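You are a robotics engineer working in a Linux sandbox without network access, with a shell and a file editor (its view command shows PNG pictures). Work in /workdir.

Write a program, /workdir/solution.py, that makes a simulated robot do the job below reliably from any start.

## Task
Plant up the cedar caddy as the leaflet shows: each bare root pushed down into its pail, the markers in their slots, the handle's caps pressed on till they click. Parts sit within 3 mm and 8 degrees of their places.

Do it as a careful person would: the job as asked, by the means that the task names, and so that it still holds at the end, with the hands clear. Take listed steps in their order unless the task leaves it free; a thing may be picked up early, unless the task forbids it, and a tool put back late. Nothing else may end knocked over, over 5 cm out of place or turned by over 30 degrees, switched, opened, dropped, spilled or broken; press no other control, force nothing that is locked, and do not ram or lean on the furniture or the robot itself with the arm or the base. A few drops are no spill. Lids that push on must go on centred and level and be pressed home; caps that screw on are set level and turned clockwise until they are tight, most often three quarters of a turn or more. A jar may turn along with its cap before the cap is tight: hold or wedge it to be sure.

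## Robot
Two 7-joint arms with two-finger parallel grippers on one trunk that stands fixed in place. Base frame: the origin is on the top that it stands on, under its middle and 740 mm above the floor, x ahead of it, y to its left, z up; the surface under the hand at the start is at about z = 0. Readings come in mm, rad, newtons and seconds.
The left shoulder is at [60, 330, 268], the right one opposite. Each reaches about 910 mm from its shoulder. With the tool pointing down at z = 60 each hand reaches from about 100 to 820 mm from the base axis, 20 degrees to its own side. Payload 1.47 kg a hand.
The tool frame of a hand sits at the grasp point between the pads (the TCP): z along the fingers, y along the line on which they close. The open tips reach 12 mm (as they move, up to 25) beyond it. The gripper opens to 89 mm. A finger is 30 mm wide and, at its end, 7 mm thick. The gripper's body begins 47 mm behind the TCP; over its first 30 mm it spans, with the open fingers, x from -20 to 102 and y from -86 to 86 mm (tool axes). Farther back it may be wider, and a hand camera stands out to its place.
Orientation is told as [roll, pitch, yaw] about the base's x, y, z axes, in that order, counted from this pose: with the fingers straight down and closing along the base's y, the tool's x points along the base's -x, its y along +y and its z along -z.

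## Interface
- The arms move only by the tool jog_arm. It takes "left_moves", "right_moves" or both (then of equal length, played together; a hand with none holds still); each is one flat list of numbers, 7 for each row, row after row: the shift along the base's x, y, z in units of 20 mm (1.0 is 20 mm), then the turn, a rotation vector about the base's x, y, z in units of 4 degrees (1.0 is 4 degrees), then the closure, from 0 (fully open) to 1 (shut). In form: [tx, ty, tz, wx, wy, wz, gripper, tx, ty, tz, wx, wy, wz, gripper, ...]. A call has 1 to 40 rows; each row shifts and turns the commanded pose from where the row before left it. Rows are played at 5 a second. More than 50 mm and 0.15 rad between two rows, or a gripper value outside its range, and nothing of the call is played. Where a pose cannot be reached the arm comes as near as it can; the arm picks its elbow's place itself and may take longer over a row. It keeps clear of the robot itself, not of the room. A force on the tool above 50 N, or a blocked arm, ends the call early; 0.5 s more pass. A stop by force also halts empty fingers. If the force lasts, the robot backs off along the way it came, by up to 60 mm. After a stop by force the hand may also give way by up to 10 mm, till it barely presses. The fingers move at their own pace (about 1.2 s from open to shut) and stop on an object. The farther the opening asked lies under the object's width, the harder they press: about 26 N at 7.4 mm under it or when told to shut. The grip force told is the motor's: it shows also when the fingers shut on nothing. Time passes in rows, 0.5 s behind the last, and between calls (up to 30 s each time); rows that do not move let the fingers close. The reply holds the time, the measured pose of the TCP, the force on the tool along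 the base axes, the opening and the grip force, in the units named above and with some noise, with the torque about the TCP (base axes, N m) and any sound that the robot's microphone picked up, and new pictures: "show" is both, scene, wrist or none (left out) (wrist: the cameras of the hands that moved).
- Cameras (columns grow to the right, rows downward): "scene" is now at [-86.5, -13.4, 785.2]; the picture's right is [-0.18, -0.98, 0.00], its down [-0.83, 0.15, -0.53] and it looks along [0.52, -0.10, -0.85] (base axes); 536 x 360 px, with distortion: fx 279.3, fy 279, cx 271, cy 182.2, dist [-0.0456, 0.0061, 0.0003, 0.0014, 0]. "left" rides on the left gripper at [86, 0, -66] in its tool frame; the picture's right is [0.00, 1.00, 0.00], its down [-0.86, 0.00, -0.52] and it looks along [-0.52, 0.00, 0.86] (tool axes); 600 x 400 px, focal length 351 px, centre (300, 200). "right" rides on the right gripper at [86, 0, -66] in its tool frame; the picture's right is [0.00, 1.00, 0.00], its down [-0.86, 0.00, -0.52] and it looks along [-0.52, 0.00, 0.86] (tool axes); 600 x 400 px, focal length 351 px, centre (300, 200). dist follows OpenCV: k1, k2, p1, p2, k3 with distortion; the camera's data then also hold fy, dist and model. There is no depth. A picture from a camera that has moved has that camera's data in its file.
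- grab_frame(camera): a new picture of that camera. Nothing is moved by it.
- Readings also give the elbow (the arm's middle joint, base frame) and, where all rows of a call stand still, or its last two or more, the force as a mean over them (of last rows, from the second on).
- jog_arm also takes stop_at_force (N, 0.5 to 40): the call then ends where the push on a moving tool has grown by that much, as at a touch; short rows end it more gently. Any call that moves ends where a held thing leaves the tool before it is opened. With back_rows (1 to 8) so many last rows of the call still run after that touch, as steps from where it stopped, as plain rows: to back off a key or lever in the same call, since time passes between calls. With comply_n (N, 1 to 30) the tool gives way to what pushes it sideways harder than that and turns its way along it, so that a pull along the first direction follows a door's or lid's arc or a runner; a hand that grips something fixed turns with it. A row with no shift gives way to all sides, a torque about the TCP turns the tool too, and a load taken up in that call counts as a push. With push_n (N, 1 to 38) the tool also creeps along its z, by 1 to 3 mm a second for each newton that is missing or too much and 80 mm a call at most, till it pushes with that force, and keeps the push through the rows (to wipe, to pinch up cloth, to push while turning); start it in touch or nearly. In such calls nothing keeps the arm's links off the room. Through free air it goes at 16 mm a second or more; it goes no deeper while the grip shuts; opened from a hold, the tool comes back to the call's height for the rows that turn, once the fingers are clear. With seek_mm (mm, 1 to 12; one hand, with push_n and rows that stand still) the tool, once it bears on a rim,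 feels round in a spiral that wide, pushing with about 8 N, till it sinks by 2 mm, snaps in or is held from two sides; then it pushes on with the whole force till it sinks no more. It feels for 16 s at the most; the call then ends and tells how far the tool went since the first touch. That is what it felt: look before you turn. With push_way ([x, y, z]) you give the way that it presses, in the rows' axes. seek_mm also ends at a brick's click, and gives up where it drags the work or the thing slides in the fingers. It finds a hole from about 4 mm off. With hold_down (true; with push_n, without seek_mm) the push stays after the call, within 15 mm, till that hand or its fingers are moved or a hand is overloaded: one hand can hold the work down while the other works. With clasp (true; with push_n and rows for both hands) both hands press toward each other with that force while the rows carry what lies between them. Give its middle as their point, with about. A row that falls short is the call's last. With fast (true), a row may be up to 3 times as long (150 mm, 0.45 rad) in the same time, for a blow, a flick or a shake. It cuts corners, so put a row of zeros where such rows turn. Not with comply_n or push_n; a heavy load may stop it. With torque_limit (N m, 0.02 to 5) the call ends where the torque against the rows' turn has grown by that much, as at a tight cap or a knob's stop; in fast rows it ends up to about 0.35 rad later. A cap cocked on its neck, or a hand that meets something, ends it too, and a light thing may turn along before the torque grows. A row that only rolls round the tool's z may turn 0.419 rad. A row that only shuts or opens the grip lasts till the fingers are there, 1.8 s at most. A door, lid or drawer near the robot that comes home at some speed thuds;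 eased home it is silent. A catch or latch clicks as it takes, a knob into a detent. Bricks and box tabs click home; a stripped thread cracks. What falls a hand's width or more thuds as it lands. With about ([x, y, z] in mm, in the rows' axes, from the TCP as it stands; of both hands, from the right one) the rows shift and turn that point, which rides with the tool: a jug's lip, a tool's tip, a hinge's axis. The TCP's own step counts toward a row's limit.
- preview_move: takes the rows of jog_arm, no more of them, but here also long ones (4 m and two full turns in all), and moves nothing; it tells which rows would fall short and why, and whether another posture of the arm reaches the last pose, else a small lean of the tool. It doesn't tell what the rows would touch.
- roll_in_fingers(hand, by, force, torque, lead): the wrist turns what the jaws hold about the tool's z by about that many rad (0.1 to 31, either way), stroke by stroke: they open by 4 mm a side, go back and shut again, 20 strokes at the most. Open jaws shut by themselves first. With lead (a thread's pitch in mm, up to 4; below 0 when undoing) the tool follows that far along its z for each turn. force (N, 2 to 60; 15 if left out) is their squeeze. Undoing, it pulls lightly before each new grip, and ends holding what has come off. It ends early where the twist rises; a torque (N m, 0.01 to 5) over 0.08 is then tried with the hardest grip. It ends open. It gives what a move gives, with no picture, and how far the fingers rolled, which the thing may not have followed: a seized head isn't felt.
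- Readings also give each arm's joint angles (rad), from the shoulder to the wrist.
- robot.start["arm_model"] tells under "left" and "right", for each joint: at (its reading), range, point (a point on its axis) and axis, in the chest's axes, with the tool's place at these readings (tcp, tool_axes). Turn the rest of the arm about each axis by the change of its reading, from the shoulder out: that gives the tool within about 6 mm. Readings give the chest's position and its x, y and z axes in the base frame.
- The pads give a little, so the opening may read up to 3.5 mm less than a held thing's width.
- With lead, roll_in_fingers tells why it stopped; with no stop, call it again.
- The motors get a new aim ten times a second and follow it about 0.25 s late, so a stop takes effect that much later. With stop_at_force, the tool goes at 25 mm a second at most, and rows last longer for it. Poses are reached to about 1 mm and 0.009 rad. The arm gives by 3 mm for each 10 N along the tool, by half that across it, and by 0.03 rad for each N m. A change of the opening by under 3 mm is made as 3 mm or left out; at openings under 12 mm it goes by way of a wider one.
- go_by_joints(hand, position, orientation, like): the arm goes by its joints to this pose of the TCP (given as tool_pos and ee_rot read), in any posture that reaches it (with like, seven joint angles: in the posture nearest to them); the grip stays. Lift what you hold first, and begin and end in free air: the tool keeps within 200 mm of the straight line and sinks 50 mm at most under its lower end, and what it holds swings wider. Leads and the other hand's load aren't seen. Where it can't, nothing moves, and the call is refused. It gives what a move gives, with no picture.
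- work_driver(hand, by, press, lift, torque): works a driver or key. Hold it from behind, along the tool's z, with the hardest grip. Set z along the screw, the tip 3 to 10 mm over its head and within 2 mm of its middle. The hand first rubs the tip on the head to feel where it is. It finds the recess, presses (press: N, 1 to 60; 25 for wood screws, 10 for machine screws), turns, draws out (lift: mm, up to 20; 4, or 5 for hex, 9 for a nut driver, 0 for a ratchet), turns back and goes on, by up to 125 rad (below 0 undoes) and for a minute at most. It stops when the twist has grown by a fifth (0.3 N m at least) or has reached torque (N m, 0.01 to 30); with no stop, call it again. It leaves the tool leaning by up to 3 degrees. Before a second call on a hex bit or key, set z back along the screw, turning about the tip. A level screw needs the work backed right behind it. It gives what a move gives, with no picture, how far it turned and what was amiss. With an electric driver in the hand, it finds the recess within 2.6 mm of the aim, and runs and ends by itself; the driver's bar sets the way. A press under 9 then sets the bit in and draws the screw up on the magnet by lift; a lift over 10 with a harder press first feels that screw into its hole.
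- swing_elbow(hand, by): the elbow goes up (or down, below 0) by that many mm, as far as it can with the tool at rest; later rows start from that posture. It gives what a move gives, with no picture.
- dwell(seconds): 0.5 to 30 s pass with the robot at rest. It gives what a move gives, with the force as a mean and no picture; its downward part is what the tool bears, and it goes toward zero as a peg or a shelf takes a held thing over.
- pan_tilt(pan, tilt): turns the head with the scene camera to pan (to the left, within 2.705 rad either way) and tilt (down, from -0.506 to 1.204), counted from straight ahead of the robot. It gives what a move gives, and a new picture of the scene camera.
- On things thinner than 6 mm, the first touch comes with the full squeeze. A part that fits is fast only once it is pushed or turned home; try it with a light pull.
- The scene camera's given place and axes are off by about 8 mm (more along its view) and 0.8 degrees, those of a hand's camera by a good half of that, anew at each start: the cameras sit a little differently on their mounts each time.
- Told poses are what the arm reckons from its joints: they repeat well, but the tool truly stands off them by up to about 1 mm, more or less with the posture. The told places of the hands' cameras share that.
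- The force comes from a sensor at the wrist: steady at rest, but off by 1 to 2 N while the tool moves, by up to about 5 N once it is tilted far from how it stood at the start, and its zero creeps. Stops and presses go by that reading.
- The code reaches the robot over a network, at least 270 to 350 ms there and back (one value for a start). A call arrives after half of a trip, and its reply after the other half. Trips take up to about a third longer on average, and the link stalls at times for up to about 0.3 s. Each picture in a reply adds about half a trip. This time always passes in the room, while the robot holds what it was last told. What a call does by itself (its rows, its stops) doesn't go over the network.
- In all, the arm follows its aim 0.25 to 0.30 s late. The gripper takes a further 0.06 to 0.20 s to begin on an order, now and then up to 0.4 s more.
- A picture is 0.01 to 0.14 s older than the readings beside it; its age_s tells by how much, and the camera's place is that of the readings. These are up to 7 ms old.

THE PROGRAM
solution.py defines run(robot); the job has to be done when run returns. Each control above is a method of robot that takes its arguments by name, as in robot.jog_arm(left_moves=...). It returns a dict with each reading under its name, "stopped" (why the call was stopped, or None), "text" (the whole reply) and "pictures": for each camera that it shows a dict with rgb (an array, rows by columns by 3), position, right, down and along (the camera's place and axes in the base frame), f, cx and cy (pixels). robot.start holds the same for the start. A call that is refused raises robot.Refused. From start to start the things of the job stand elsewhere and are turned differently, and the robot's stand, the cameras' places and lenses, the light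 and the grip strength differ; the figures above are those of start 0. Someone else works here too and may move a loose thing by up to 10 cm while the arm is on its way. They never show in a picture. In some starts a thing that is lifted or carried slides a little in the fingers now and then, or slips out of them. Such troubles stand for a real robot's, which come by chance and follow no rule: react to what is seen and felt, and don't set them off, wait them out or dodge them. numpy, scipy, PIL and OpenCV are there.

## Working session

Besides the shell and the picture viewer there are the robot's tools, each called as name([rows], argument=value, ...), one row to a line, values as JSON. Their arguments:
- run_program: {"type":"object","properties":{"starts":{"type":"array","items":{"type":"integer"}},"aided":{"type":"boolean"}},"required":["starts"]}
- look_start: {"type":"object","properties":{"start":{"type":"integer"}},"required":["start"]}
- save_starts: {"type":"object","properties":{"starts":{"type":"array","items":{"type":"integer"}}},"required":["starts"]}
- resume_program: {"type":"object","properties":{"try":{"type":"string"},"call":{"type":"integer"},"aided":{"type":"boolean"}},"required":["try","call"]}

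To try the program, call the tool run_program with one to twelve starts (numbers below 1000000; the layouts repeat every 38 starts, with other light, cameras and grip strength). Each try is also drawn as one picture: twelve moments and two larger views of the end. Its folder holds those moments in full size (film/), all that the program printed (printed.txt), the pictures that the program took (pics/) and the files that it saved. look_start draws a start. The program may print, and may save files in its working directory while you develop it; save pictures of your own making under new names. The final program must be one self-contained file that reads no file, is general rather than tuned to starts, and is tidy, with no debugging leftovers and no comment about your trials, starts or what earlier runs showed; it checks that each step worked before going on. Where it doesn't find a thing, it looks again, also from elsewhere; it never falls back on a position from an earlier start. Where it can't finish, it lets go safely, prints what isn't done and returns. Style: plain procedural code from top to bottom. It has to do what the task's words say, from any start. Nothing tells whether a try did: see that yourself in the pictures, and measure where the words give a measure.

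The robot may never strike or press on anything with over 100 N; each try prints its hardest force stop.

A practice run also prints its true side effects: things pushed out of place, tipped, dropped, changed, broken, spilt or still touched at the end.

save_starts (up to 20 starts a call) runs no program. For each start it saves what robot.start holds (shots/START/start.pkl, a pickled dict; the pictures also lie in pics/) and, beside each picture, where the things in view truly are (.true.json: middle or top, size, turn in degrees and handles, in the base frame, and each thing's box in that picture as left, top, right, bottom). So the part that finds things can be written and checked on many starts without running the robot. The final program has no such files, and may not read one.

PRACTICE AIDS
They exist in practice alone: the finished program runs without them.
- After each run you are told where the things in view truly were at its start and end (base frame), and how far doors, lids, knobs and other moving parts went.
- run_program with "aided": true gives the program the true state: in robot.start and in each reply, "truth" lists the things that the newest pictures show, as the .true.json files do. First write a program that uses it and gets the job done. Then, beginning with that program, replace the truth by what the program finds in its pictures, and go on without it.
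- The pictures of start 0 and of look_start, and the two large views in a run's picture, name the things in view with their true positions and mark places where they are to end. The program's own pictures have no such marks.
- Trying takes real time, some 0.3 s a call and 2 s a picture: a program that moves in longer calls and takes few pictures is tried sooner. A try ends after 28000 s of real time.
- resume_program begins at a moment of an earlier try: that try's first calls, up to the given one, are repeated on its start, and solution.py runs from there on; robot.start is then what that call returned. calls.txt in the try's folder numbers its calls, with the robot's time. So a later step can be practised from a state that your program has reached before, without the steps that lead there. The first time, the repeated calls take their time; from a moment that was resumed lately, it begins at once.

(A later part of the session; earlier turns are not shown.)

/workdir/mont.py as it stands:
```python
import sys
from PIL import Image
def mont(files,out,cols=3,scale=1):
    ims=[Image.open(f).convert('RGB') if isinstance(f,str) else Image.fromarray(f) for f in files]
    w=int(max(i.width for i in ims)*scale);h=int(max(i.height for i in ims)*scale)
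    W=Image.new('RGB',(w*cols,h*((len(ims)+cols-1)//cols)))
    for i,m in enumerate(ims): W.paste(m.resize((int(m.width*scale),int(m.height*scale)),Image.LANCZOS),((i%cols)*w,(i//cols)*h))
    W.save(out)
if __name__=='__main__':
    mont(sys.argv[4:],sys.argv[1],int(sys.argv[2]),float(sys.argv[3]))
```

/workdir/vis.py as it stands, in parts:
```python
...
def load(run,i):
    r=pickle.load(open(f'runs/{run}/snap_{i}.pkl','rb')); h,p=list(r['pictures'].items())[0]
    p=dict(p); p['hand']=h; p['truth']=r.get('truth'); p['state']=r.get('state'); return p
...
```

View /workdir/pics/m0.png

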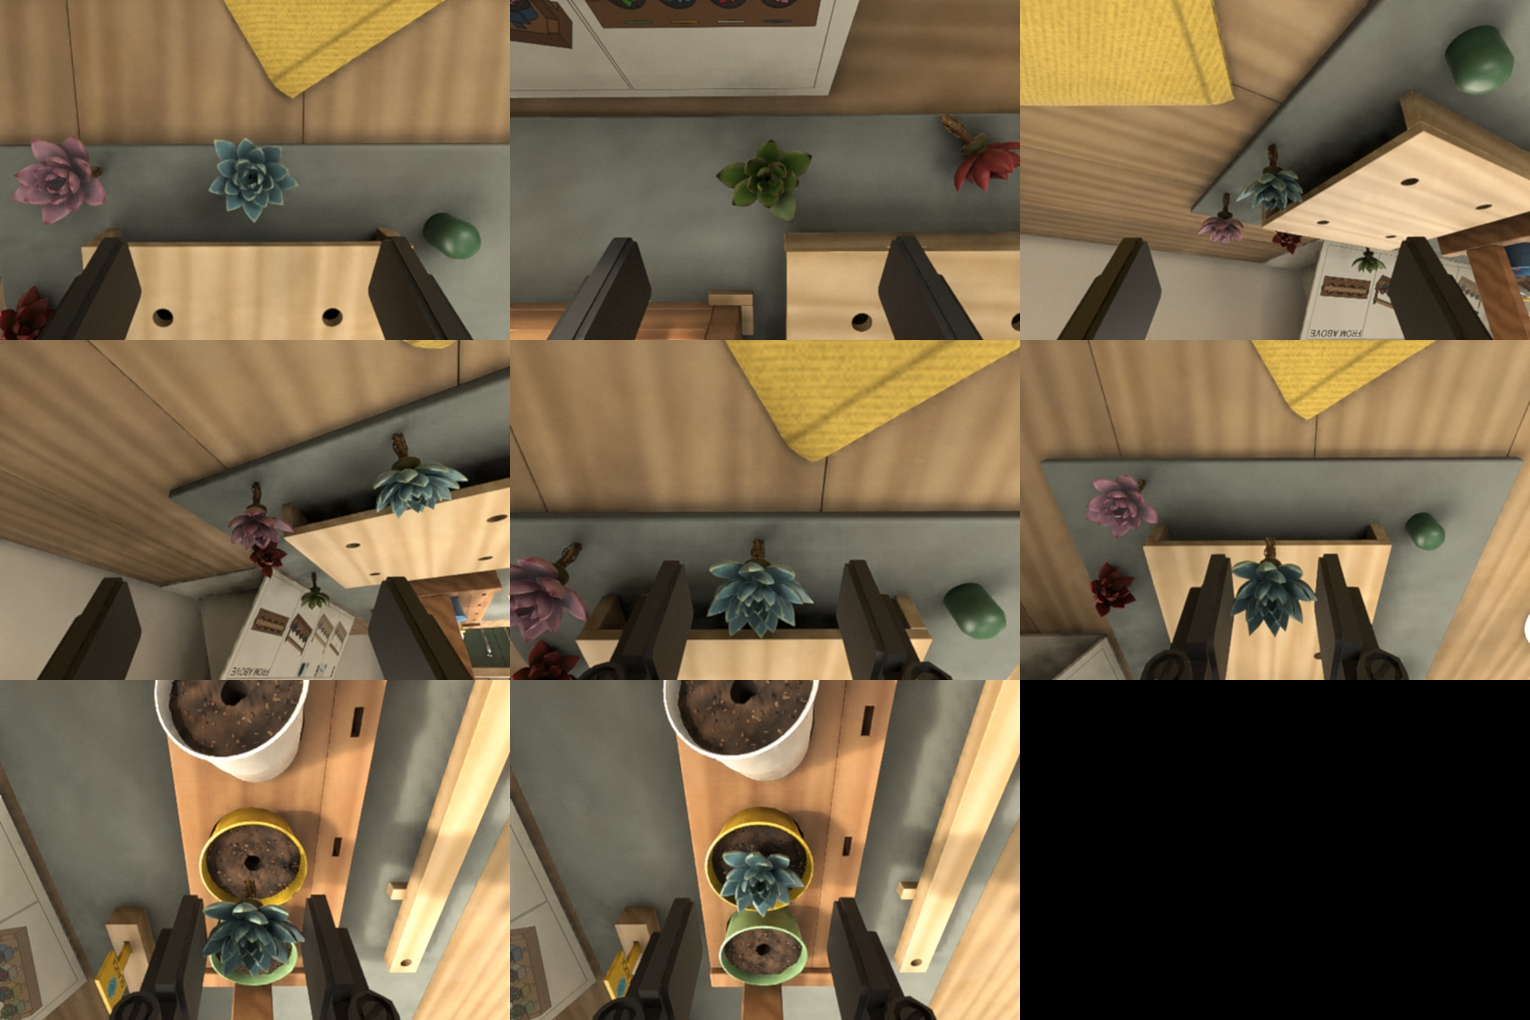

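```bash
cd /workdir; mkdir -p src; cat > src/a_head.py <<'E'
import cv2
import numpy as np
from scipy import ndimage
from scipy.optimize import least_squares
from scipy.spatial.transform import Rotation

HANDS = ("left", "right")
SHOULDER = {"left": np.array([60.0, 330.0]), "right": np.array([60.0, -330.0])}
UP = np.array([0.0, 0.0, 1.0])
FINGERS_DOWN = np.diag([-1.0, 1.0, -1.0])
CAMERA_AT = np.array([86.0, 0.0, -66.0])
CAMERA_ALONG = np.array([-0.5172, 0.0, 0.8559])
OPEN = 89.0
SAFE_Z = 250.0

state = {}
E
cat > src/b_move.py <<'E'


# ---------------------------------------------------------------- moving the arms

def unit(v):
    return np.asarray(v, float) / max(np.linalg.norm(v), 1e-9)


def rotation(vector):
    return Rotation.from_rotvec(vector).as_matrix()


def rotvec(R):
    return Rotation.from_matrix(R).as_rotvec()


def swing(a, b):
    """The shortest rotation that takes the direction a to the direction b."""
    a, b = unit(a), unit(b)
    return rotation(unit(np.cross(a, b)) * np.arctan2(np.linalg.norm(np.cross(a, b)), a @ b))


def facing(yaw, pitch=0.0, roll=0.0):
    """Tool axes for angles in degrees; a positive pitch lifts the camera's side of the hand."""
    return Rotation.from_euler("xyz", [roll, pitch, yaw], degrees=True).as_matrix() @ FINGERS_DOWN


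def tip_reach(gap):
    """How far the fingertips stand beyond the TCP at this opening."""
    return np.sqrt(55.0 ** 2 - (35.465 - (OPEN - gap) / 2) ** 2) - 30.04


def reading(hand, name):
    return np.array(state["reply"][hand + "_" + name], float)


def pose(hand):
    return reading(hand, "tool_pos"), facing(*np.degrees(reading(hand, "ee_rot"))[::-1])


def rows_for(hand, poses, step=48.0):
    p0, R0 = state["aim"][hand]
    rows = []
    for p, R in poses:
        turn = rotvec(R @ R0.T)
        n = int(np.ceil(max(np.linalg.norm(p - p0) / step, np.linalg.norm(turn) / 0.145, 0.01)))
        rows += [[*((p - p0) / n / 20), *(np.degrees(turn) / n / 4), state["closure"][hand]]] * n
        p0, R0 = p, R
    return rows


def play(hand, poses, step=48.0, still=0, **options):
    """Moves through the poses; False if the call was stopped on the way."""
    rows = rows_for(hand, poses, step) + [[0.0] * 6 + [state["closure"][hand]]] * still
    for i in range(0, len(rows), 40):
        moves = {hand + "_moves": [float(v) for row in rows[i:i + 40] for v in row]}
        state["reply"] = reply = state["robot"].jog_arm(**moves, **options)
        state["heard"] += str(reply.get("heard", ""))
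        if reply["stopped"] or "push_n" in options:
            state["aim"][hand] = pose(hand)
        if reply["stopped"]:
            return False
    if poses and "push_n" not in options:
        state["aim"][hand] = poses[-1]
    return True


def shift(hand, by, **options):
    p, R = state["aim"][hand]
    return play(hand, [(p + by, R)], **options)


def set_gap(hand, gap, still=2):
    state["closure"][hand] = float(np.clip(1 - gap / OPEN, 0, 1))
    play(hand, [], still=still)


def polar(hand, p, R):
    """A pose as bearing, radius and height from the shoulder, wrist turn and lean."""
    out = p[:2] - SHOULDER[hand]
    bearing = np.arctan2(out[1], out[0])
    lean = swing(-UP, R[:, 2])
    upright = lean.T @ R
    wrist = (np.arctan2(-upright[1, 0], -upright[0, 0]) - bearing) % (2 * np.pi)
    return np.array([bearing, np.linalg.norm(out), p[2], wrist, *(rotation(-bearing * UP) @ rotvec(lean))[:2]])


def unpolar(hand, q):
    p = np.array([*(SHOULDER[hand] + q[1] * np.array([np.cos(q[0]), np.sin(q[0])])), q[2]])
    return p, rotation(q[0] * UP) @ rotation([q[4], q[5], 0]) @ facing(np.degrees(q[3]))


def route(hand, p, R, height=SAFE_Z):
    """Up to a safe height, round the shoulder without winding the wrist past its stop, and down."""
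    p0, R0 = state["aim"][hand]
    a, b = polar(hand, p0, R0), polar(hand, p, R)
    a[2], b[2] = max(a[2], height), max(b[2], height)
    d = b - a
    length = np.linalg.norm([d[0] * max(a[1], b[1]), d[1], d[2]])
    n = int(np.ceil(max(length / 46, np.linalg.norm([d[0] + d[3], d[4], d[5]]) / 0.135, 1)))
    return [unpolar(hand, a + d * i / n) for i in range(n + 1)] + [(p, R)]


def travel(hand, p, R, height=SAFE_Z, still=1):
    state["aim"][hand] = pose(hand)
    return play(hand, route(hand, p, R, height), still=still)


def settle(hand, p, R, point=np.zeros(3), tolerance=0.35):
    """Comes down to a pose from above, again and again, till the tool's point is there despite the joints' play."""
    goal, aim = p + R @ point, p.copy()
    for _ in range(6):
        play(hand, [(aim + UP * up, R) for up in (20, 12, 6, 2, 0)], still=1)
        q, Q = pose(hand)
        error = goal - (q + Q @ point)
        if np.linalg.norm(error[:2]) < tolerance and abs(error[2]) < 1.2:
            break
        aim = aim + error
    return error


def begin(robot):
    state.update(robot=robot, reply=robot.start, heard="")
    state["aim"] = {hand: pose(hand) for hand in HANDS}
    state["closure"] = {hand: float(np.clip(1 - reading(hand, "finger_gap") / 88.7, 0, 1)) for hand in HANDS}
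E
cat > src/x_dev.py <<'E'

import pickle
np.set_printoptions(precision=2,suppress=True,linewidth=170)
def show(h,tag=''):
    r=state['reply']
    print(tag,r['time'],h,r[h+'_tool_pos'],np.degrees(r[h+'_ee_rot']),'F',r[h+'_ft_force'],'T',r[h+'_ft_torque'],'gap',r[h+'_finger_gap'],r[h+'_finger_force'],r.get('heard',''),(r['stopped'] or '')[:60])
def snap(h,name):
    r=state['robot'].grab_frame(camera=h); r['state']={k:v for k,v in state['reply'].items() if k not in('pictures','arm_model')}
    pickle.dump(r,open(f"snap_{name}.pkl",'wb')); return r
def truth(r,name):
    T=r['truth']; T=T['things'] if isinstance(T,dict) else T
    return [t for t in T if name in t['name']]
def tell(r,name):
    for t in truth(r,name): print('   TRUE',t['name'],t['centre'],'yaw',t['yaw'],'tilt',t['tilt'])
def V(*a): return np.array(a,float)
E
cat src/a_head.py src/b_move.py src/x_dev.py > solution.py; cat >> solution.py <<'E'
def run(robot):
    begin(robot); h='right'
    travel('left',V(230,560,330),facing(150)); show('left')
    R=facing(-90)
    travel(h,V(375,-10,225),R); show(h); snap(h,'pegA')
    travel(h,V(375,-310,225),R); show(h); snap(h,'pegB')
    travel(h,V(250,0,110),R); show(h); snap(h,'pre')
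    set_gap(h,45)
    print(settle(h,V(250,0,45),R)); show(h)
    set_gap(h,0,8); show(h); p0,R0=pose(h)
    shift(h,UP*60,step=20,still=2); show(h); tell(snap(h,'held'),'handle bar')
    travel(h,V(375,0,205),R,still=3); show(h); tell(snap(h,'over'),'handle bar')
    A=R0.T@(V(250,60,18)-p0); B=R0.T@(V(250,-240,18)-p0); print('A,B',A,B)
    Rt=rotation(np.radians([-1.5,0,0]))@R
    print(settle(h,V(375+1.5,60+.8,161)-Rt@A,Rt,A)); show(h); snap(h,'hover')
    for i in range(5):
        shift(h,-UP*1,still=3); q,Q=pose(h); show(h,f'A {q+Q@A} B {q+Q@B}')
    snap(h,'touch')
E
```

```text
(no output)
```

run_program(starts=[0], aided=true)

```text
start 0: the program ran to its end; ended at 49 s after 25 calls; force stops 0; side effects: pc handle is still touched; picture: runs/013_start0/film.png
truly, at the start (base frame, mm): small green pail middle [427.0, 229.0, 33.0], turned -164.0 degrees; green marker middle [475.0, 185.0, 40.0], turned -90.0 degrees; small yellow pail middle [300.0, 130.0, 33.0], turned -90.0 degrees; yellow marker middle [475.0, 45.0, 40.0], turned -90.0 degrees; small white pail middle [378.0, 110.0, 33.0], turned -176.0 degrees; white marker middle [475.0, 255.0, 40.0], turned -90.0 degrees; small blue pail middle [325.0, 302.0, 33.0], turned -90.0 degrees; blue marker middle [475.0, 115.0, 40.0], turned -90.0 degrees; handle bar middle [250.0, -90.0, 25.0], turned -90.0 degrees; bare-root pale rosette middle [500.0, -263.0, 31.0], turned 176.0 degrees; bare-root blue rosette middle [371.0, -476.0, 31.0], turned -4.0 degrees; bare-root red rosette middle [512.0, -377.0, 17.0], turned -73.0 degrees; bare-root pink rosette middle [463.0, -475.0, 31.0], turned -54.0 degrees; wooden cap middle [259.0, -438.0, 19.0], turned 99.0 degrees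; wooden cap middle [207.0, -120.0, 19.0], turned -87.0 degrees; cedar caddy middle [365.0, -90.0, 84.0], turned -90.0 degrees
truly, at the end (base frame, mm): small green pail middle [427.0, 229.0, 33.0], turned -164.0 degrees; green marker middle [475.0, 185.0, 40.0], turned -90.0 degrees; small yellow pail middle [300.0, 130.0, 33.0], turned -90.0 degrees; yellow marker middle [475.0, 45.0, 40.0], turned -90.0 degrees; small white pail middle [378.0, 110.0, 33.0], turned -176.0 degrees; white marker middle [475.0, 255.0, 40.0], turned -90.0 degrees; small blue pail middle [325.0, 302.0, 33.0], turned -90.0 degrees; blue marker middle [475.0, 115.0, 40.0], turned -90.0 degrees; handle bar middle [376.0, -89.0, 168.0], turned -90.0 degrees; bare-root pale rosette middle [500.0, -263.0, 31.0], turned 176.0 degrees; bare-root blue rosette middle [371.0, -476.0, 31.0], turned -4.0 degrees; bare-root red rosette middle [512.0, -377.0, 17.0], turned -73.0 degrees; bare-root pink rosette middle [463.0, -475.0, 31.0], turned -54.0 degrees; wooden cap middle [259.0, -438.0, 19.0], turned 99.0 degrees; wooden cap middle [207.0, -120.0, 19.0], turned -87.0 degrees; cedar caddy middle [365.0, -90.0, 84.0], turned -90.0 degrees
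 5.3 left [230.1, 559.8, 330.2] [  0.    -0.11 149.89] F [-0.2, -0.1, 0.2] T [0.01, -0.02, 0.0] gap 88.7 0.0  
 9.2 right [374.6, -10.1, 225.2] [  0.    -0.23 -89.9 ] F [0.1, -0.2, -0.2] T [0.03, 0.02, 0.0] gap 88.7 0.1  
 12.8 right [375.0, -310.7, 225.1] [  0.11   0.17 -90.3 ] F [-0.1, 0.0, -0.1] T [0.0, -0.02, 0.0] gap 88.7 0.1  
 17.0 right [250.5, -0.0, 109.7] [ -0.11   0.   -89.67] F [-0.1, -0.3, -0.4] T [0.03, -0.02, 0.0] gap 88.7 0.1  
[ 0.  -0.2 -0.1]
 27.8 right [250.0, 0.2, 45.1] [ -0.11   0.   -89.67] F [-0.1, 0.0, 0.0] T [0.0, -0.02, 0.0] gap 44.3 0.2  
 30.9 right [250.0, 0.2, 45.1] [ -0.11   0.11 -89.67] F [-0.3, -0.2, 0.4] T [-0.1, -0.01, -0.02] gap 22.0 26.3  
 32.9 right [250.0, 0.2, 105.0] [ -0.11   0.11 -89.67] F [0.0, -0.2, -0.6] T [0.08, 0.0, 0.0] gap 22.0 25.8  
   TRUE handle bar [250.0, -90.0, 85.0] yaw -90.0 tilt 0
 36.6 right [375.3, 0.3, 205.0] [  0.23   0.   -90.18] F [0.1, 0.2, -0.7] T [0.03, 0.01, 0.0] gap 22.0 25.6  
   TRUE handle bar [375.0, -90.0, 185.0] yaw -90.0 tilt 0
A,B [59.74  0.4  27.22] [-240.25   -1.34   26.62]
[-0.14 -0.02  0.46]
 39.3 right [376.1, 1.8, 189.3] [ -0.11  -1.49 -90.18] F [-0.1, -0.1, -0.9] T [0.06, -0.02, 0.0] gap 22.0 25.9  
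A [376.64  60.82 159.54] B [ 373.94 -239.05  167.94] 41.5 right [376.1, 1.8, 188.3] [ -0.11  -1.49 -90.18] F [-0.2, 0.0, -0.9] T [0.06, -0.03, 0.01] gap 22.0 26.4  
A [376.84  60.72 159.14] B [ 374.14 -239.15  167.54] 43.2 right [376.3, 1.7, 187.9] [ -0.11  -1.49 -90.18] F [-0.2, 0.0, -1.0] T [0.06, -0.03, 0.01] gap 22.0 25.4  
A [376.36  61.15 158.29] B [ 374.26 -238.74  166.4 ] 44.9 right [376.0, 2.1, 187.0] [ -0.23  -1.43 -90.07] F [-1.0, 0.4, 0.2] T [0.13, -0.01, 0.04] gap 22.0 26.5  
A [376.26  61.3  158.01] B [ 374.16 -238.6   165.52] 46.6 right [375.9, 2.2, 186.6] [ -0.23  -1.32 -90.07] F [-1.3, -0.1, 1.5] T [0.2, 0.02, 0.07] gap 22.0 25.8  
A [376.25  61.26 157.53] B [ 374.75 -238.66  164.43] 48.2 right [376.0, 2.1, 186.0] [ -0.23  -1.2  -89.95] F [-1.9, -1.1, 2.4] T [0.25, 0.08, 0.12] gap 22.0 25.9
```

```bash
cd /workdir; python - <<'E'
from vis import *
ims=[load('013_start0',n)['rgb'] for n in ('pegA','pegB','pre','held','over','touch')]
ims+= [cv2.resize(ims[0][40:173,200:400],None,fx=3,fy=3,interpolation=cv2.INTER_CUBIC),cv2.resize(ims[1][40:173,200:400],None,fx=3,fy=3,interpolation=cv2.INTER_CUBIC),cv2.resize(ims[5][30:163,200:400],None,fx=3,fy=3,interpolation=cv2.INTER_CUBIC)]
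mont(ims,'pics/m0.png',3,0.8)
E
tail -3 runs/013_start0/calls.txt | cut -c1-200
```

```text
23 46.6 s jog_arm
24 48.2 s jog_arm
25 48.6 s grab_frame
```

View /workdir/pics/m0.png

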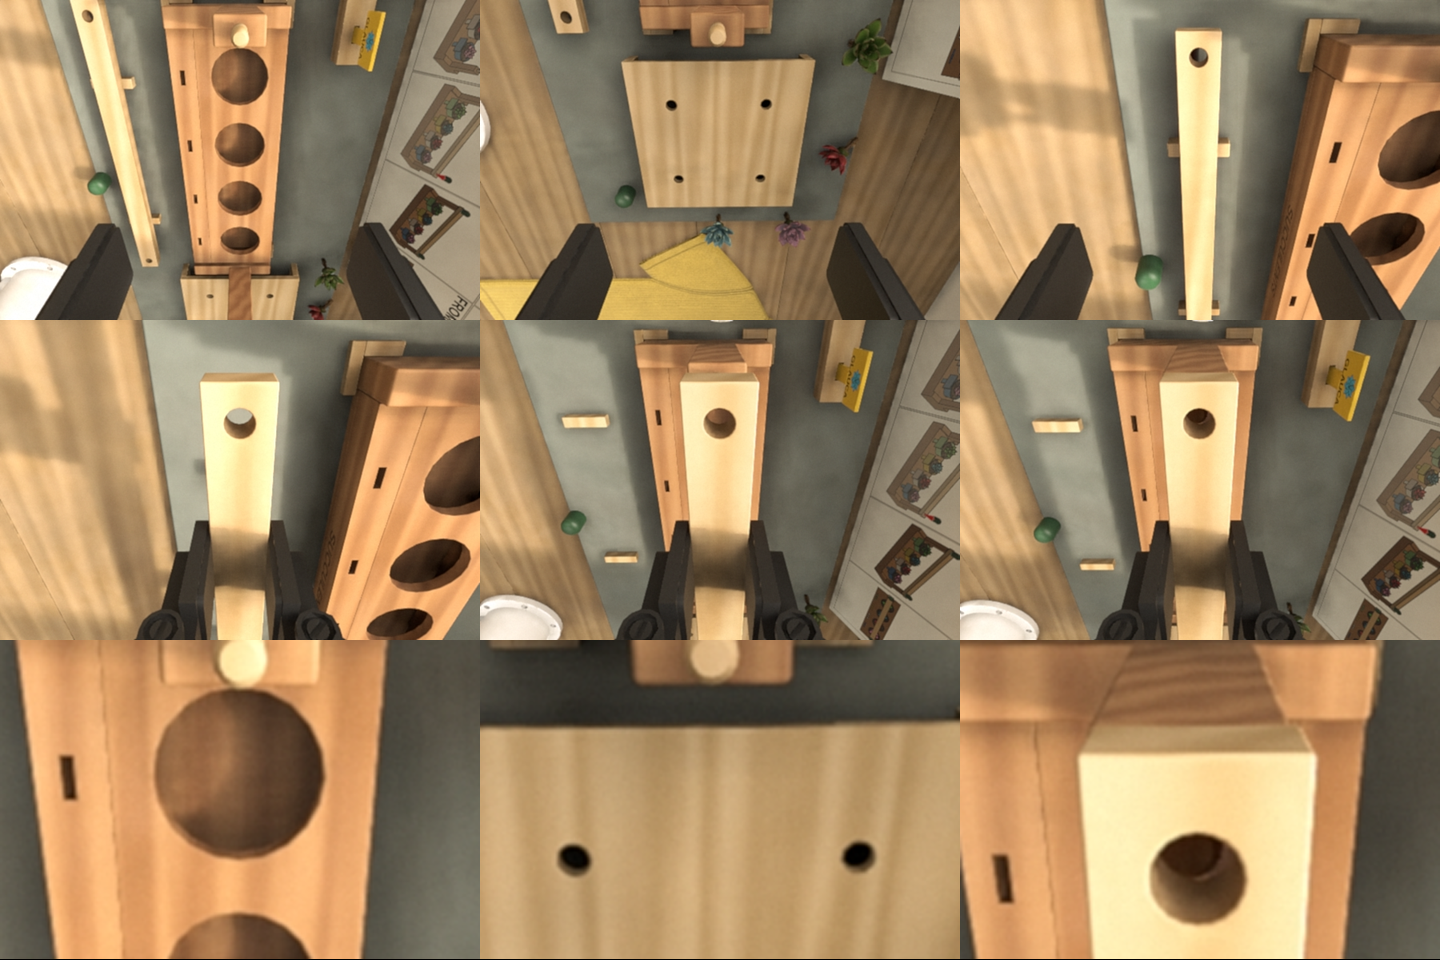

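```bash
cd /workdir; cat src/a_head.py src/b_move.py src/x_dev.py > solution.py; cat >> solution.py <<'E'
def run(robot):
    begin(robot); h='right'; state['closure'][h]=1.0
    A=V(59.74,0.4,27.22); B=V(-240.25,0,26.9)
    shift(h,UP*15,still=3); show(h)
    R=facing(-90)
    def ends():
        q,Q=pose(h); return q+Q@A,q+Q@B
    def loads():
        F=reading(h,'ft_force')-F0; T=reading(h,'ft_torque')-T0
        zb=(0.06*F[2]-T[0])/0.3; xb=(T[2]+0.06*F[0])/0.3
        return V(F[0]-xb,F[1],F[2]-zb),V(xb,0,zb)
    def put(a,b,**k):
        Q=swing(R@(B-A),b-a)@R; return (a-Q@A,Q)
    for ea,eb in ((V(1.5,.8,0),2.0),(V(-2.2,0,0),-3.0)):
        a=V(375,60,161)+ea; b=V(375+eb,-240,167)
        state['aim'][h]=pose(h)
        print(settle(h,*put(a,b),A)); play(h,[],still=3); F0=reading(h,'ft_force'); T0=reading(h,'ft_torque')
        for i in range(24):
            fa,fb=loads(); print(i,*ends(),'fa',fa,'fb',fb)
            a=a+V(.3*fa[0],.3*fa[1],0); b=b+V(1.0*fb[0],0,0)
            if fa[2]<3 and a[2]>153: a[2]-=1
            if fb[2]<.8 and b[2]>153: b[2]-=1
            play(h,[put(a,b)],still=3)
            if max(e[2] for e in ends())<154.5: break
        tell(snap(h,'x'),'handle bar')
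        shift(h,UP*15,step=5,still=3); show(h); tell(snap(h,'x'),'handle bar')
E
```

```text
(no output)
```

resume_program(try="runs/013_start0", call=24, aided=true)

```text
start 0: the program ran to its end; ended at 136 s after 53 calls; force stops 0; side effects: pc handle is still touched; picture: runs/014_start0/film.png
truly, at the start (base frame, mm): small green pail middle [427.0, 229.0, 33.0], turned -164.0 degrees; green marker middle [475.0, 185.0, 40.0], turned -90.0 degrees; small yellow pail middle [300.0, 130.0, 33.0], turned -90.0 degrees; yellow marker middle [475.0, 45.0, 40.0], turned -90.0 degrees; small white pail middle [378.0, 110.0, 33.0], turned -176.0 degrees; white marker middle [475.0, 255.0, 40.0], turned -90.0 degrees; small blue pail middle [325.0, 302.0, 33.0], turned -90.0 degrees; blue marker middle [475.0, 115.0, 40.0], turned -90.0 degrees; handle bar middle [250.0, -90.0, 25.0], turned -90.0 degrees; bare-root pale rosette middle [500.0, -263.0, 31.0], turned 176.0 degrees; bare-root blue rosette middle [371.0, -476.0, 31.0], turned -4.0 degrees; bare-root red rosette middle [512.0, -377.0, 17.0], turned -73.0 degrees; bare-root pink rosette middle [463.0, -475.0, 31.0], turned -54.0 degrees; wooden cap middle [259.0, -438.0, 19.0], turned 99.0 degrees; wooden cap middle [207.0, -120.0, 19.0], turned -87.0 degrees; cedar caddy middle [365.0, -90.0, 84.0], turned -90.0 degrees
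truly, at the end (base frame, mm): small green pail middle [427.0, 229.0, 33.0], turned -164.0 degrees; green marker middle [475.0, 185.0, 40.0], turned -90.0 degrees; small yellow pail middle [300.0, 130.0, 33.0], turned -90.0 degrees; yellow marker middle [475.0, 45.0, 40.0], turned -90.0 degrees; small white pail middle [378.0, 110.0, 33.0], turned -176.0 degrees; white marker middle [475.0, 255.0, 40.0], turned -90.0 degrees; small blue pail middle [325.0, 302.0, 33.0], turned -90.0 degrees; blue marker middle [475.0, 115.0, 40.0], turned -90.0 degrees; handle bar middle [373.0, -90.0, 176.0], turned -90.0 degrees; bare-root pale rosette middle [500.0, -263.0, 31.0], turned 176.0 degrees; bare-root blue rosette middle [371.0, -476.0, 31.0], turned -4.0 degrees; bare-root red rosette middle [512.0, -377.0, 17.0], turned -73.0 degrees; bare-root pink rosette middle [463.0, -475.0, 31.0], turned -54.0 degrees; wooden cap middle [259.0, -438.0, 19.0], turned 99.0 degrees; wooden cap middle [207.0, -120.0, 19.0], turned -87.0 degrees; cedar caddy middle [365.0, -90.0, 84.0], turned -90.0 degrees
 [372.58  60.06 161.73] [ 372.12 -239.86  168.35] fa [0. 0. 0.] fb [0. 0. 0.]
1 [373.08  60.26 159.03] [ 372.62 -239.66  165.65] fa [ 0.05 -0.1   0.11] fb [ 0.05  0.   -0.01]
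2 [373.08  60.26 159.13] [ 372.62 -239.66  165.75] fa [-0.03 -0.1  -0.01] fb [ 0.03  0.   -0.09]
3 [373.01  60.27 158.47] [ 372.55 -239.67  163.89] fa [-0.11 -0.7   1.81] fb [ 0.01  0.   -0.01]
4 [372.91  60.08 158.41] [ 372.45 -239.88  162.63] fa [-0.11  0.4   3.67] fb [ 0.01  0.   -0.17]
5 [372.91  59.98 158.41] [ 372.45 -239.98  162.63] fa [-0.03  0.2   3.73] fb [ 0.03  0.   -0.23]
6 [372.91  59.98 158.31] [ 372.45 -239.98  162.53] fa [-0.07  0.3   3.75] fb [ 0.07  0.   -0.15]
7 [372.95  60.33 158.54] [ 373.09 -239.66  160.06] fa [-0.69 -1.    3.77] fb [-0.01  0.    0.03]
8 [372.95  60.43 158.54] [ 373.09 -239.56  160.06] fa [-0.5  -0.9   3.58] fb [0.   0.   0.02]
9 [372.95  60.39 158.56] [ 373.09 -239.6   159.48] fa [-0.33  0.4   3.77] fb [0.13 0.   0.03]
10 [373.18  60.33 158.5 ] [ 374.21 -239.65  156.72] fa [0.11 0.8  3.37] fb [ 0.19  0.   -0.07]
11 [373.18  60.23 158.5 ] [ 374.21 -239.75  156.72] fa [0.11 0.8  3.34] fb [ 0.19  0.   -0.04]
12 [373.18  60.23 158.5 ] [ 374.21 -239.75  156.72] fa [0.19 0.7  3.31] fb [ 0.21  0.   -0.01]
13 [373.07  60.02 158.46] [ 374.41 -239.92  153.38] fa [-0.41 -0.6   3.71] fb [0.11 0.   0.09]
14 [373.07  60.12 158.46] [ 374.41 -239.82  153.38] fa [-0.13 -0.4   3.61] fb [0.13 0.   0.19]
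15 [373.07  60.12 158.46] [ 374.41 -239.82  153.38] fa [-0.1  -0.4   3.51] fb [0.1  0.   0.09]
16 [373.07  60.22 158.36] [ 374.41 -239.72  153.28] fa [-0.18 -0.1   3.49] fb [0.08 0.   0.21]
17 [373.19  60.22 158.36] [ 373.93 -239.73  153.28] fa [-0.02 -0.3   3.35] fb [0.12 0.   0.05]
18 [373.19  60.22 158.36] [ 373.93 -239.73  153.28] fa [ 0.06 -0.2   3.59] fb [0.14 0.   0.11]
19 [372.97  59.72 158.36] [ 374.31 -240.22  153.28] fa [0.29 1.5  3.11] fb [ 0.11  0.   -0.01]
20 [372.97  59.62 158.36] [ 374.31 -240.32  153.28] fa [-0.18  0.2   3.51] fb [0.08 0.   0.09]
21 [372.97  59.62 158.36] [ 374.31 -240.32  153.28] fa [-0.18  0.2   3.51] fb [0.08 0.   0.09]
22 [373.07  59.62 158.36] [ 374.41 -240.32  153.28] fa [-0.1   0.    3.45] fb [ 0.1   0.   -0.05]
23 [373.07  59.62 158.36] [ 374.41 -240.32  153.28] fa [-0.1  0.2  3.4] fb [0.1 0.  0.1]
   TRUE handle bar [374.0, -90.0, 162.0] yaw -90.0 tilt 1
 135.3 right [372.6, -0.3, 198.1] [ -0.17   0.57 -89.73] F [0.0, -0.3, -0.8] T [0.11, 0.0, 0.0] gap 22.0 26.0  
   TRUE handle bar [373.0, -90.0, 176.0] yaw -90.0 tilt 1
```

```bash
cd /workdir; head -32 runs/014_start0/printed.txt | cut -c1-140
```

```text
 49.9 right [376.2, 1.6, 199.9] [ -0.11  -1.49 -90.18] F [0.0, -0.1, -0.8] T [0.07, 0.0, 0.0] gap 22.0 26.5  
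[-0.18 -0.01  0.15]
0 [376.58  60.91 160.85] [ 377.31 -239.02  166.87] fa [0. 0. 0.] fb [0. 0. 0.]
1 [376.48  60.81 159.85] [ 377.21 -239.12  165.87] fa [ 0.03  0.   -0.05] fb [-0.03  0.   -0.05]
2 [376.38  60.81 158.45] [ 377.11 -239.12  164.47] fa [ 0.03 -0.1   0.07] fb [-0.03  0.   -0.07]
3 [376.26  61.17 157.57] [ 377.6  -238.77  162.99] fa [-0.58  0.3   0.87] fb [-0.02  0.   -0.07]
4 [376.26  61.2  157.33] [ 377.59 -238.75  162.45] fa [-0.85 -0.7   2.63] fb [-0.05  0.    0.07]
5 [376.16  61.15 157.45] [ 377.49 -238.8   161.97] fa [-0.69 -0.9   3.25] fb [-0.01  0.    0.15]
6 [376.16  61.15 157.35] [ 377.49 -238.8   161.87] fa [-0.69 -1.    3.25] fb [-0.01  0.    0.15]
7 [375.99  60.37 155.68] [ 376.43 -239.61  159.  ] fa [0.   0.2  0.01] fb [0.   0.   0.09]
8 [375.95  60.41 154.57] [ 376.09 -239.56  158.48] fa [ 0.01  0.1  -0.04] fb [-0.21  0.    0.24]
9 [376.01  60.25 153.35] [ 375.85 -239.7   157.87] fa [ 0.14 -0.1   0.15] fb [-0.34  0.    0.45]
10 [375.75  60.67 152.18] [ 375.89 -239.31  155.5 ] fa [-0.01  0.1   0.13] fb [-0.29  0.    0.07]
11 [375.75  60.67 152.18] [ 375.89 -239.31  155.5 ] fa [0.07 0.   0.16] fb [-0.27  0.    0.04]
12 [375.75  60.67 152.18] [ 375.89 -239.31  155.5 ] fa [ 0.07 -0.1   0.27] fb [-0.27  0.    0.03]
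   TRUE handle bar [376.0, -89.0, 160.0] yaw -90.0 tilt 0
 84.2 right [375.2, 0.8, 195.4] [  0.17   0.   -89.9 ] F [0.0, -0.6, -0.7] T [0.14, 0.0, 0.0] gap 22.0 26.1  
   TRUE handle bar [376.0, -90.0, 175.0] yaw -90.0 tilt 0
[ 0.22 -0.06 -0.53]
0 [372.58  60.06 161.73] [ 372.12 -239.86  168.35] fa [0. 0. 0.] fb [0. 0. 0.]
1 [373.08  60.26 159.03] [ 372.62 -239.66  165.65] fa [ 0.05 -0.1   0.11] fb [ 0.05  0.   -0.01]
2 [373.08  60.26 159.13] [ 372.62 -239.66  165.75] fa [-0.03 -0.1  -0.01] fb [ 0.03  0.   -0.09]
3 [373.01  60.27 158.47] [ 372.55 -239.67  163.89] fa [-0.11 -0.7   1.81] fb [ 0.01  0.   -0.01]
4 [372.91  60.08 158.41] [ 372.45 -239.88  162.63] fa [-0.11  0.4   3.67] fb [ 0.01  0.   -0.17]
5 [372.91  59.98 158.41] [ 372.45 -239.98  162.63] fa [-0.03  0.2   3.73] fb [ 0.03  0.   -0.23]
6 [372.91  59.98 158.31] [ 372.45 -239.98  162.53] fa [-0.07  0.3   3.75] fb [ 0.07  0.   -0.15]
7 [372.95  60.33 158.54] [ 373.09 -239.66  160.06] fa [-0.69 -1.    3.77] fb [-0.01  0.    0.03]
8 [372.95  60.43 158.54] [ 373.09 -239.56  160.06] fa [-0.5  -0.9   3.58] fb [0.   0.   0.02]
9 [372.95  60.39 158.56] [ 373.09 -239.6   159.48] fa [-0.33  0.4   3.77] fb [0.13 0.   0.03]
10 [373.18  60.33 158.5 ] [ 374.21 -239.65  156.72] fa [0.11 0.8  3.37] fb [ 0.19  0.   -0.07]
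11 [373.18  60.23 158.5 ] [ 374.21 -239.75  156.72] fa [0.11 0.8  3.34] fb [ 0.19  0.   -0.04]
12 [373.18  60.23 158.5 ] [ 374.21 -239.75  156.72] fa [0.19 0.7  3.31] fb [ 0.21  0.   -0.01]
```

```bash
cd /workdir; grep grab runs/014_start0/calls.txt
```

```text
3 9.6 s grab_frame
5 13.1 s grab_frame
7 17.3 s grab_frame
15 33.3 s grab_frame
17 37.0 s grab_frame
19 39.7 s grab_frame
44 82.0 s grab_frame
46 84.6 s grab_frame
75 133.1 s grab_frame
77 135.6 s grab_frame
```

```bash
cd /workdir; cat src/a_head.py src/b_move.py src/x_dev.py > solution.py; cat >> solution.py <<'E'
def run(robot):
    begin(robot); h='right'; state['closure'][h]=1.0
    shift(h,V(-.3,0,-22),step=3,still=2,stop_at_force=6); show(h)
    set_gap(h,40,4); show(h); shift(h,UP*50); tell(snap(h,'x'),'handle bar')
    for c,peg,R,e in ((V(207,-120,19),V(375.3,60.3,159),facing(-90),V(1.2,0,0)),(V(259,-438,19),V(375.3,-239.7,159),facing(-90),V(0,-1.0,0))):
        travel(h,c+UP*80,R); set_gap(h,45); snap(h,'cpre%d'%c[0]); print(settle(h,c+UP*17,R)); set_gap(h,0,6); show(h)
        shift(h,UP*60,still=1); snap(h,'cheld%d'%c[0])
        travel(h,peg+UP*60,R); print(settle(h,peg+UP*31+e,R))
        for i in range(22):
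            shift(h,-UP*1.5,still=2); show(h,i)
            if reading(h,'ft_force')[2]>30: break
        tell(snap(h,'x'),'wooden cap')
        set_gap(h,40,4); shift(h,UP*50,still=1); tell(snap(h,'cdone%d'%c[0]),'wooden cap')
E
```

```text
(no output)
```

resume_program(try="runs/014_start0", call=43, aided=true)

```text
start 0: the program ran to its end; ended at 205 s after 75 calls; force stops 0; side effects: none; picture: runs/015_start0/film.png
truly, at the start (base frame, mm): small green pail middle [427.0, 229.0, 33.0], turned -164.0 degrees; green marker middle [475.0, 185.0, 40.0], turned -90.0 degrees; small yellow pail middle [300.0, 130.0, 33.0], turned -90.0 degrees; yellow marker middle [475.0, 45.0, 40.0], turned -90.0 degrees; small white pail middle [378.0, 110.0, 33.0], turned -176.0 degrees; white marker middle [475.0, 255.0, 40.0], turned -90.0 degrees; small blue pail middle [325.0, 302.0, 33.0], turned -90.0 degrees; blue marker middle [475.0, 115.0, 40.0], turned -90.0 degrees; handle bar middle [250.0, -90.0, 25.0], turned -90.0 degrees; bare-root pale rosette middle [500.0, -263.0, 31.0], turned 176.0 degrees; bare-root blue rosette middle [371.0, -476.0, 31.0], turned -4.0 degrees; bare-root red rosette middle [512.0, -377.0, 17.0], turned -73.0 degrees; bare-root pink rosette middle [463.0, -475.0, 31.0], turned -54.0 degrees; wooden cap middle [259.0, -438.0, 19.0], turned 99.0 degrees; wooden cap middle [207.0, -120.0, 19.0], turned -87.0 degrees; cedar caddy middle [365.0, -90.0, 84.0], turned -90.0 degrees
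truly, at the end (base frame, mm): small green pail middle [428.0, 230.0, 33.0], turned -163.0 degrees; green marker middle [476.0, 186.0, 40.0], turned -90.0 degrees; small yellow pail middle [301.0, 130.0, 33.0], turned -90.0 degrees; yellow marker middle [476.0, 46.0, 40.0], turned -90.0 degrees; small white pail middle [379.0, 110.0, 33.0], turned -176.0 degrees; white marker middle [476.0, 256.0, 40.0], turned -90.0 degrees; small blue pail middle [325.0, 302.0, 33.0], turned -89.0 degrees; blue marker middle [476.0, 116.0, 40.0], turned -90.0 degrees; handle bar middle [378.0, -89.0, 140.0], turned -90.0 degrees; bare-root pale rosette middle [502.0, -262.0, 31.0], turned 176.0 degrees; bare-root blue rosette middle [356.0, -492.0, 15.0], turned -55.0 degrees; bare-root red rosette middle [515.0, -377.0, 17.0], turned -73.0 degrees; bare-root pink rosette middle [478.0, -494.0, 16.0], turned 14.0 degrees; wooden cap middle [377.0, -239.0, 159.0], turned 103.0 degrees; wooden cap middle [377.0, 61.0, 159.0], turned -86.0 degrees; cedar caddy middle [367.0, -89.0, 84.0], turned -90.0 degrees
, 0.0, 0.01] gap 21.7 26.4  
3 172.2 right [375.8, -240.2, 186.1] [  0.     0.06 -90.01] F [-0.9, -0.7, 4.9] T [0.07, 0.01, 0.01] gap 21.7 25.8  
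4 173.7 right [376.2, -240.4, 186.1] [  0.11   0.17 -90.01] F [-2.3, 0.3, 8.7] T [0.13, 0.03, 0.02] gap 21.7 26.2  
5 175.2 right [376.5, -240.2, 186.0] [  0.23   0.11 -90.13] F [-1.8, -2.0, 10.5] T [0.03, 0.03, 0.01] gap 21.7 25.8  
6 176.6 right [377.4, -240.8, 184.7] [  0.29   0.17 -90.01] F [-1.4, -1.9, 11.6] T [0.07, -0.01, 0.01] gap 21.7 26.3  
7 178.1 right [376.8, -238.9, 179.5] [  0.29   0.29 -90.01] F [2.9, 3.3, 2.9] T [0.12, -0.08, 0.01] gap 21.7 26.4  
8 179.6 right [376.5, -238.8, 178.2] [  0.29   0.29 -89.9 ] F [2.9, 4.5, 2.8] T [0.14, -0.06, 0.01] gap 21.7 26.0  
9 181.0 right [377.0, -238.8, 176.8] [  0.29   0.29 -89.9 ] F [3.2, 4.2, 3.2] T [0.08, -0.05, 0.01] gap 21.7 26.0  
10 182.5 right [377.2, -239.0, 176.0] [  0.29   0.17 -89.9 ] F [1.9, 3.8, 4.3] T [0.04, -0.02, 0.02] gap 21.7 25.9  
11 184.0 right [377.3, -238.6, 174.9] [  0.17   0.11 -89.9 ] F [1.2, 4.0, 5.4] T [0.0, 0.0, 0.02] gap 21.7 25.8  
12 185.4 right [377.1, -238.7, 173.8] [  0.17   0.17 -89.9 ] F [0.6, 3.5, 7.0] T [-0.01, 0.02, 0.01] gap 21.7 26.3  
13 186.9 right [377.2, -238.7, 173.4] [  0.29   0.17 -89.9 ] F [-0.7, 3.0, 9.2] T [0.0, 0.03, 0.01] gap 21.7 25.6  
14 188.3 right [377.3, -238.6, 172.5] [  0.17   0.17 -90.01] F [-1.9, 2.6, 11.9] T [0.02, 0.11, -0.02] gap 21.7 25.4 snap 
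15 189.8 right [377.2, -238.7, 172.4] [  0.29   0.17 -90.01] F [-0.6, 1.6, 13.0] T [0.01, 0.08, -0.02] gap 21.7 25.3  
16 191.3 right [377.5, -238.8, 171.6] [  0.17   0.17 -90.01] F [-3.2, 2.1, 14.5] T [0.03, 0.1, -0.03] gap 21.7 25.6  
17 192.8 right [377.4, -238.8, 171.4] [  0.4    0.23 -90.01] F [-2.8, 0.7, 17.4] T [-0.01, 0.1, -0.03] gap 21.7 25.8  
18 194.3 right [377.5, -238.8, 171.3] [  0.4    0.23 -90.01] F [-4.2, 0.3, 19.9] T [-0.03, 0.1, -0.03] gap 21.7 25.8  
19 195.9 right [377.6, -238.9, 171.2] [  0.4    0.23 -90.01] F [-6.5, -0.7, 24.4] T [-0.03, 0.12, -0.02] gap 21.7 25.8  
20 197.3 right [377.7, -238.9, 171.1] [  0.52   0.23 -90.01] F [-7.9, -1.1, 26.7] T [-0.06, 0.11, 0.0] gap 21.7 26.1  
21 198.8 right [377.9, -238.9, 170.9] [  0.52   0.23 -90.01] F [-9.1, -1.6, 29.0] T [-0.06, 0.11, 0.0] gap 21.7 25.7  
   TRUE wooden cap [378.0, -239.0, 159.0] yaw 103.0 tilt 0
   TRUE wooden cap [377.0, 61.0, 159.0] yaw -86.0 tilt 0
   TRUE wooden cap [377.0, -239.0, 159.0] yaw 103.0 tilt 0
   TRUE wooden cap [377.0, 61.0, 159.0] yaw -86.0 tilt 0
```

```bash
cd /workdir; head -42 runs/015_start0/printed.txt | cut -c1-150
```

```text
 84.6 right [375.4, 1.2, 160.0] [  0.06   0.   -89.9 ] F [-1.1, -2.0, 4.3] T [0.06, 0.1, 0.02] gap 22.0 25.8  
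 87.1 right [375.4, 1.3, 160.0] [  0.06   0.   -90.01] F [0.2, -0.4, -0.2] T [0.06, 0.03, 0.01] gap 40.0 0.1  
   TRUE handle bar [376.0, -89.0, 140.0] yaw -90.0 tilt 0
[-0.1  0.2  0.1]
 100.6 right [207.2, -120.1, 36.0] [  0.06   0.   -90.01] F [0.0, -0.4, 0.1] T [0.07, -0.01, 0.0] gap 22.0 25.7  
[ 0.1 -0.2  1. ]
0 109.3 right [376.4, 60.4, 188.2] [  0.06   0.   -90.01] F [0.0, -0.5, 0.1] T [0.08, 0.0, 0.01] gap 22.0 25.7  
1 110.8 right [376.4, 60.7, 187.0] [  0.17   0.   -90.01] F [0.2, 0.0, 2.0] T [0.05, 0.0, 0.01] gap 22.0 26.3  
2 112.3 right [375.7, 60.5, 185.9] [  0.     0.   -90.01] F [-1.3, -0.9, 1.9] T [0.03, 0.06, 0.01] gap 22.0 25.9  
3 113.8 right [375.7, 60.4, 182.5] [  0.    -0.11 -89.9 ] F [-1.8, -0.9, 1.0] T [-0.02, 0.08, 0.01] gap 22.0 26.4  
4 115.2 right [375.8, 60.6, 182.0] [  0.    -0.11 -90.01] F [-1.7, -0.5, 0.9] T [0.0, 0.07, 0.0] gap 22.0 25.9  
5 116.8 right [376.2, 60.4, 180.6] [  0.    -0.11 -90.01] F [-1.4, -0.7, 0.0] T [0.04, 0.08, 0.0] gap 22.0 25.8  
6 118.3 right [375.5, 60.2, 179.1] [  0.    -0.11 -90.01] F [-1.7, -0.8, 1.1] T [0.04, 0.08, 0.0] gap 22.0 25.3  
7 119.7 right [376.3, 60.6, 177.1] [  0.    -0.11 -90.01] F [-1.6, -0.3, 0.1] T [0.03, 0.04, 0.0] gap 22.0 25.4  
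8 121.2 right [375.7, 60.2, 176.4] [  0.    -0.11 -90.01] F [-2.1, -0.7, 0.8] T [0.05, 0.01, 0.0] gap 22.0 26.5  
9 122.6 right [377.1, 60.6, 176.5] [ -0.11  -0.11 -90.07] F [-3.2, -3.1, 4.5] T [-0.01, 0.05, 0.0] gap 22.0 25.5  
10 124.1 right [376.2, 60.8, 176.3] [  0.    -0.11 -89.95] F [-3.5, -3.4, 6.8] T [-0.01, 0.06, 0.0] gap 22.0 25.5  
11 125.5 right [376.3, 60.9, 176.3] [  0.     0.   -89.95] F [-4.0, -3.8, 8.8] T [-0.01, 0.08, 0.01] gap 22.0 25.8  
12 127.1 right [376.5, 61.0, 176.2] [  0.     0.   -89.95] F [-4.6, -4.6, 10.4] T [-0.05, 0.1, 0.0] gap 22.0 25.9  
13 128.6 right [376.4, 61.0, 175.2] [  0.     0.   -90.07] F [-5.4, -5.4, 12.2] T [-0.06, 0.13, -0.01] gap 22.0 26.3 snap 
14 130.0 right [376.3, 61.2, 174.6] [  0.     0.11 -90.07] F [-5.9, -5.7, 12.9] T [-0.01, 0.13, -0.02] gap 22.0 25.8  
15 131.5 right [376.6, 61.5, 173.8] [  0.11   0.23 -90.07] F [-5.4, -4.5, 13.3] T [-0.02, 0.18, -0.02] gap 22.0 25.4  
16 133.0 right [376.4, 61.9, 171.9] [  0.11   0.23 -90.01] F [-5.8, -4.3, 14.2] T [-0.02, 0.17, -0.03] gap 22.0 25.0  
17 134.4 right [376.4, 62.1, 171.3] [  0.11   0.23 -90.01] F [-6.3, -4.6, 14.9] T [-0.1, 0.09, -0.02] gap 22.0 26.0  
18 136.1 right [376.5, 62.3, 171.2] [  0.11   0.11 -90.01] F [-6.6, -5.7, 17.0] T [-0.12, 0.16, -0.01] gap 22.0 25.8  
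19 137.7 right [376.5, 62.3, 171.1] [  0.17   0.23 -90.01] F [-7.3, -5.4, 19.5] T [-0.15, 0.14, -0.03] gap 22.0 25.2  
20 139.2 right [376.5, 62.5, 171.0] [  0.17   0.23 -90.01] F [-7.7, -6.1, 21.5] T [-0.17, 0.17, 0.01] gap 22.0 25.4  
21 140.7 right [376.5, 62.8, 170.8] [  0.17   0.23 -90.01] F [-8.1, -6.7, 22.9] T [-0.2, 0.19, 0.0] gap 22.0 25.5  
   TRUE wooden cap [259.0, -438.0, 19.0] yaw 99.0 tilt 0
   TRUE wooden cap [377.0, 62.0, 159.0] yaw -86.0 tilt 0
   TRUE wooden cap [259.0, -438.0, 19.0] yaw 99.0 tilt 0
   TRUE wooden cap [376.0, 61.0, 159.0] yaw -86.0 tilt 0
[ 0.  -0.3  0.6]
 159.0 right [259.3, -437.8, 35.5] [ -0.17   0.   -89.9 ] F [0.0, -0.2, 0.2] T [0.07, -0.01, 0.0] gap 21.7 25.7  
[-0.3 -0.1  1.2]
0 167.7 right [375.3, -240.5, 188.1] [ -0.11   0.   -90.01] F [0.0, 0.0, 0.1] T [0.0, 0.01, 0.01] gap 21.7 25.3  
1 169.2 right [375.3, -240.4, 186.1] [ -0.11   0.   -90.01] F [0.1, -0.3, -0.1] T [0.06, 0.02, 0.01] gap 21.7 25.8  
2 170.7 right [375.6, -240.3, 186.1] [  0.     0.06 -90.01] F [0.4, -0.2, 2.4] T [0.07, 0.0, 0.01] gap 21.7 26.4  
3 172.2 right [375.8, -240.2, 186.1] [  0.     0.06 -90.01] F [-0.9, -0.7, 4.9] T [0.07, 0.01, 0.01] gap 21.7 25.8  
4 173.7 right [376.2, -240.4, 186.1] [  0.11   0.17 -90.01] F [-2.3, 0.3, 8.7] T [0.13, 0.03, 0.02] gap 21.7 26.2  
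5 175.2 right [376.5, -240.2, 186.0] [  0.23   0.11 -90.13] F [-1.8, -2.0, 10.5] T [0.03, 0.03, 0.01] gap 21.7 25.8  
6 176.6 right [377.4, -240.8, 184.7] [  0.29   0.17 -90.01] F [-1.4, -1.9, 11.6] T [0.07, -0.01, 0.01] gap 21.7 26.3  
```

```bash
cd /workdir
cat src/a_head.py src/b_move.py src/x_dev.py > solution.py; cat >> solution.py <<'E'
def run(robot):
    begin(robot); h='right'
    travel('left',V(230,560,330),facing(150))
    C=V(502.5,-384.7,23); T=V(528.3,-363.5,11)
    R=facing(219.4,37); c=V(0,0,tip_reach(38)-4.5)
    p=C-R@c
    travel(h,p+UP*70,R); set_gap(h,60); tell(snap(h,'pre'),'red'); print(settle(h,p,R)); show(h); tell(snap(h,'at'),'red')
    for g in (44,40,36,33,30):
        set_gap(h,g,3); show(h,g)
        if reading(h,'finger_force')>2.6: break
    tell(snap(h,'grip'),'red'); p0,R0=pose(h)
    shift(h,UP*60,step=15,still=1); show(h); tell(snap(h,'up'),'red')
    t=R0.T@(T-p0); d=unit(R0.T@(T-C)); print(t,d)
    R=facing(0,-33); R=swing(R@d,-UP)@R
    travel(h,V(375,-56,120)-R@t,R); show(h); tell(snap(h,'over'),'red')
    travel('left',V(375,180,110),facing(-90+360,-15),still=2); show('left'); snap('left','side')
E
```

```text
(no output)
```

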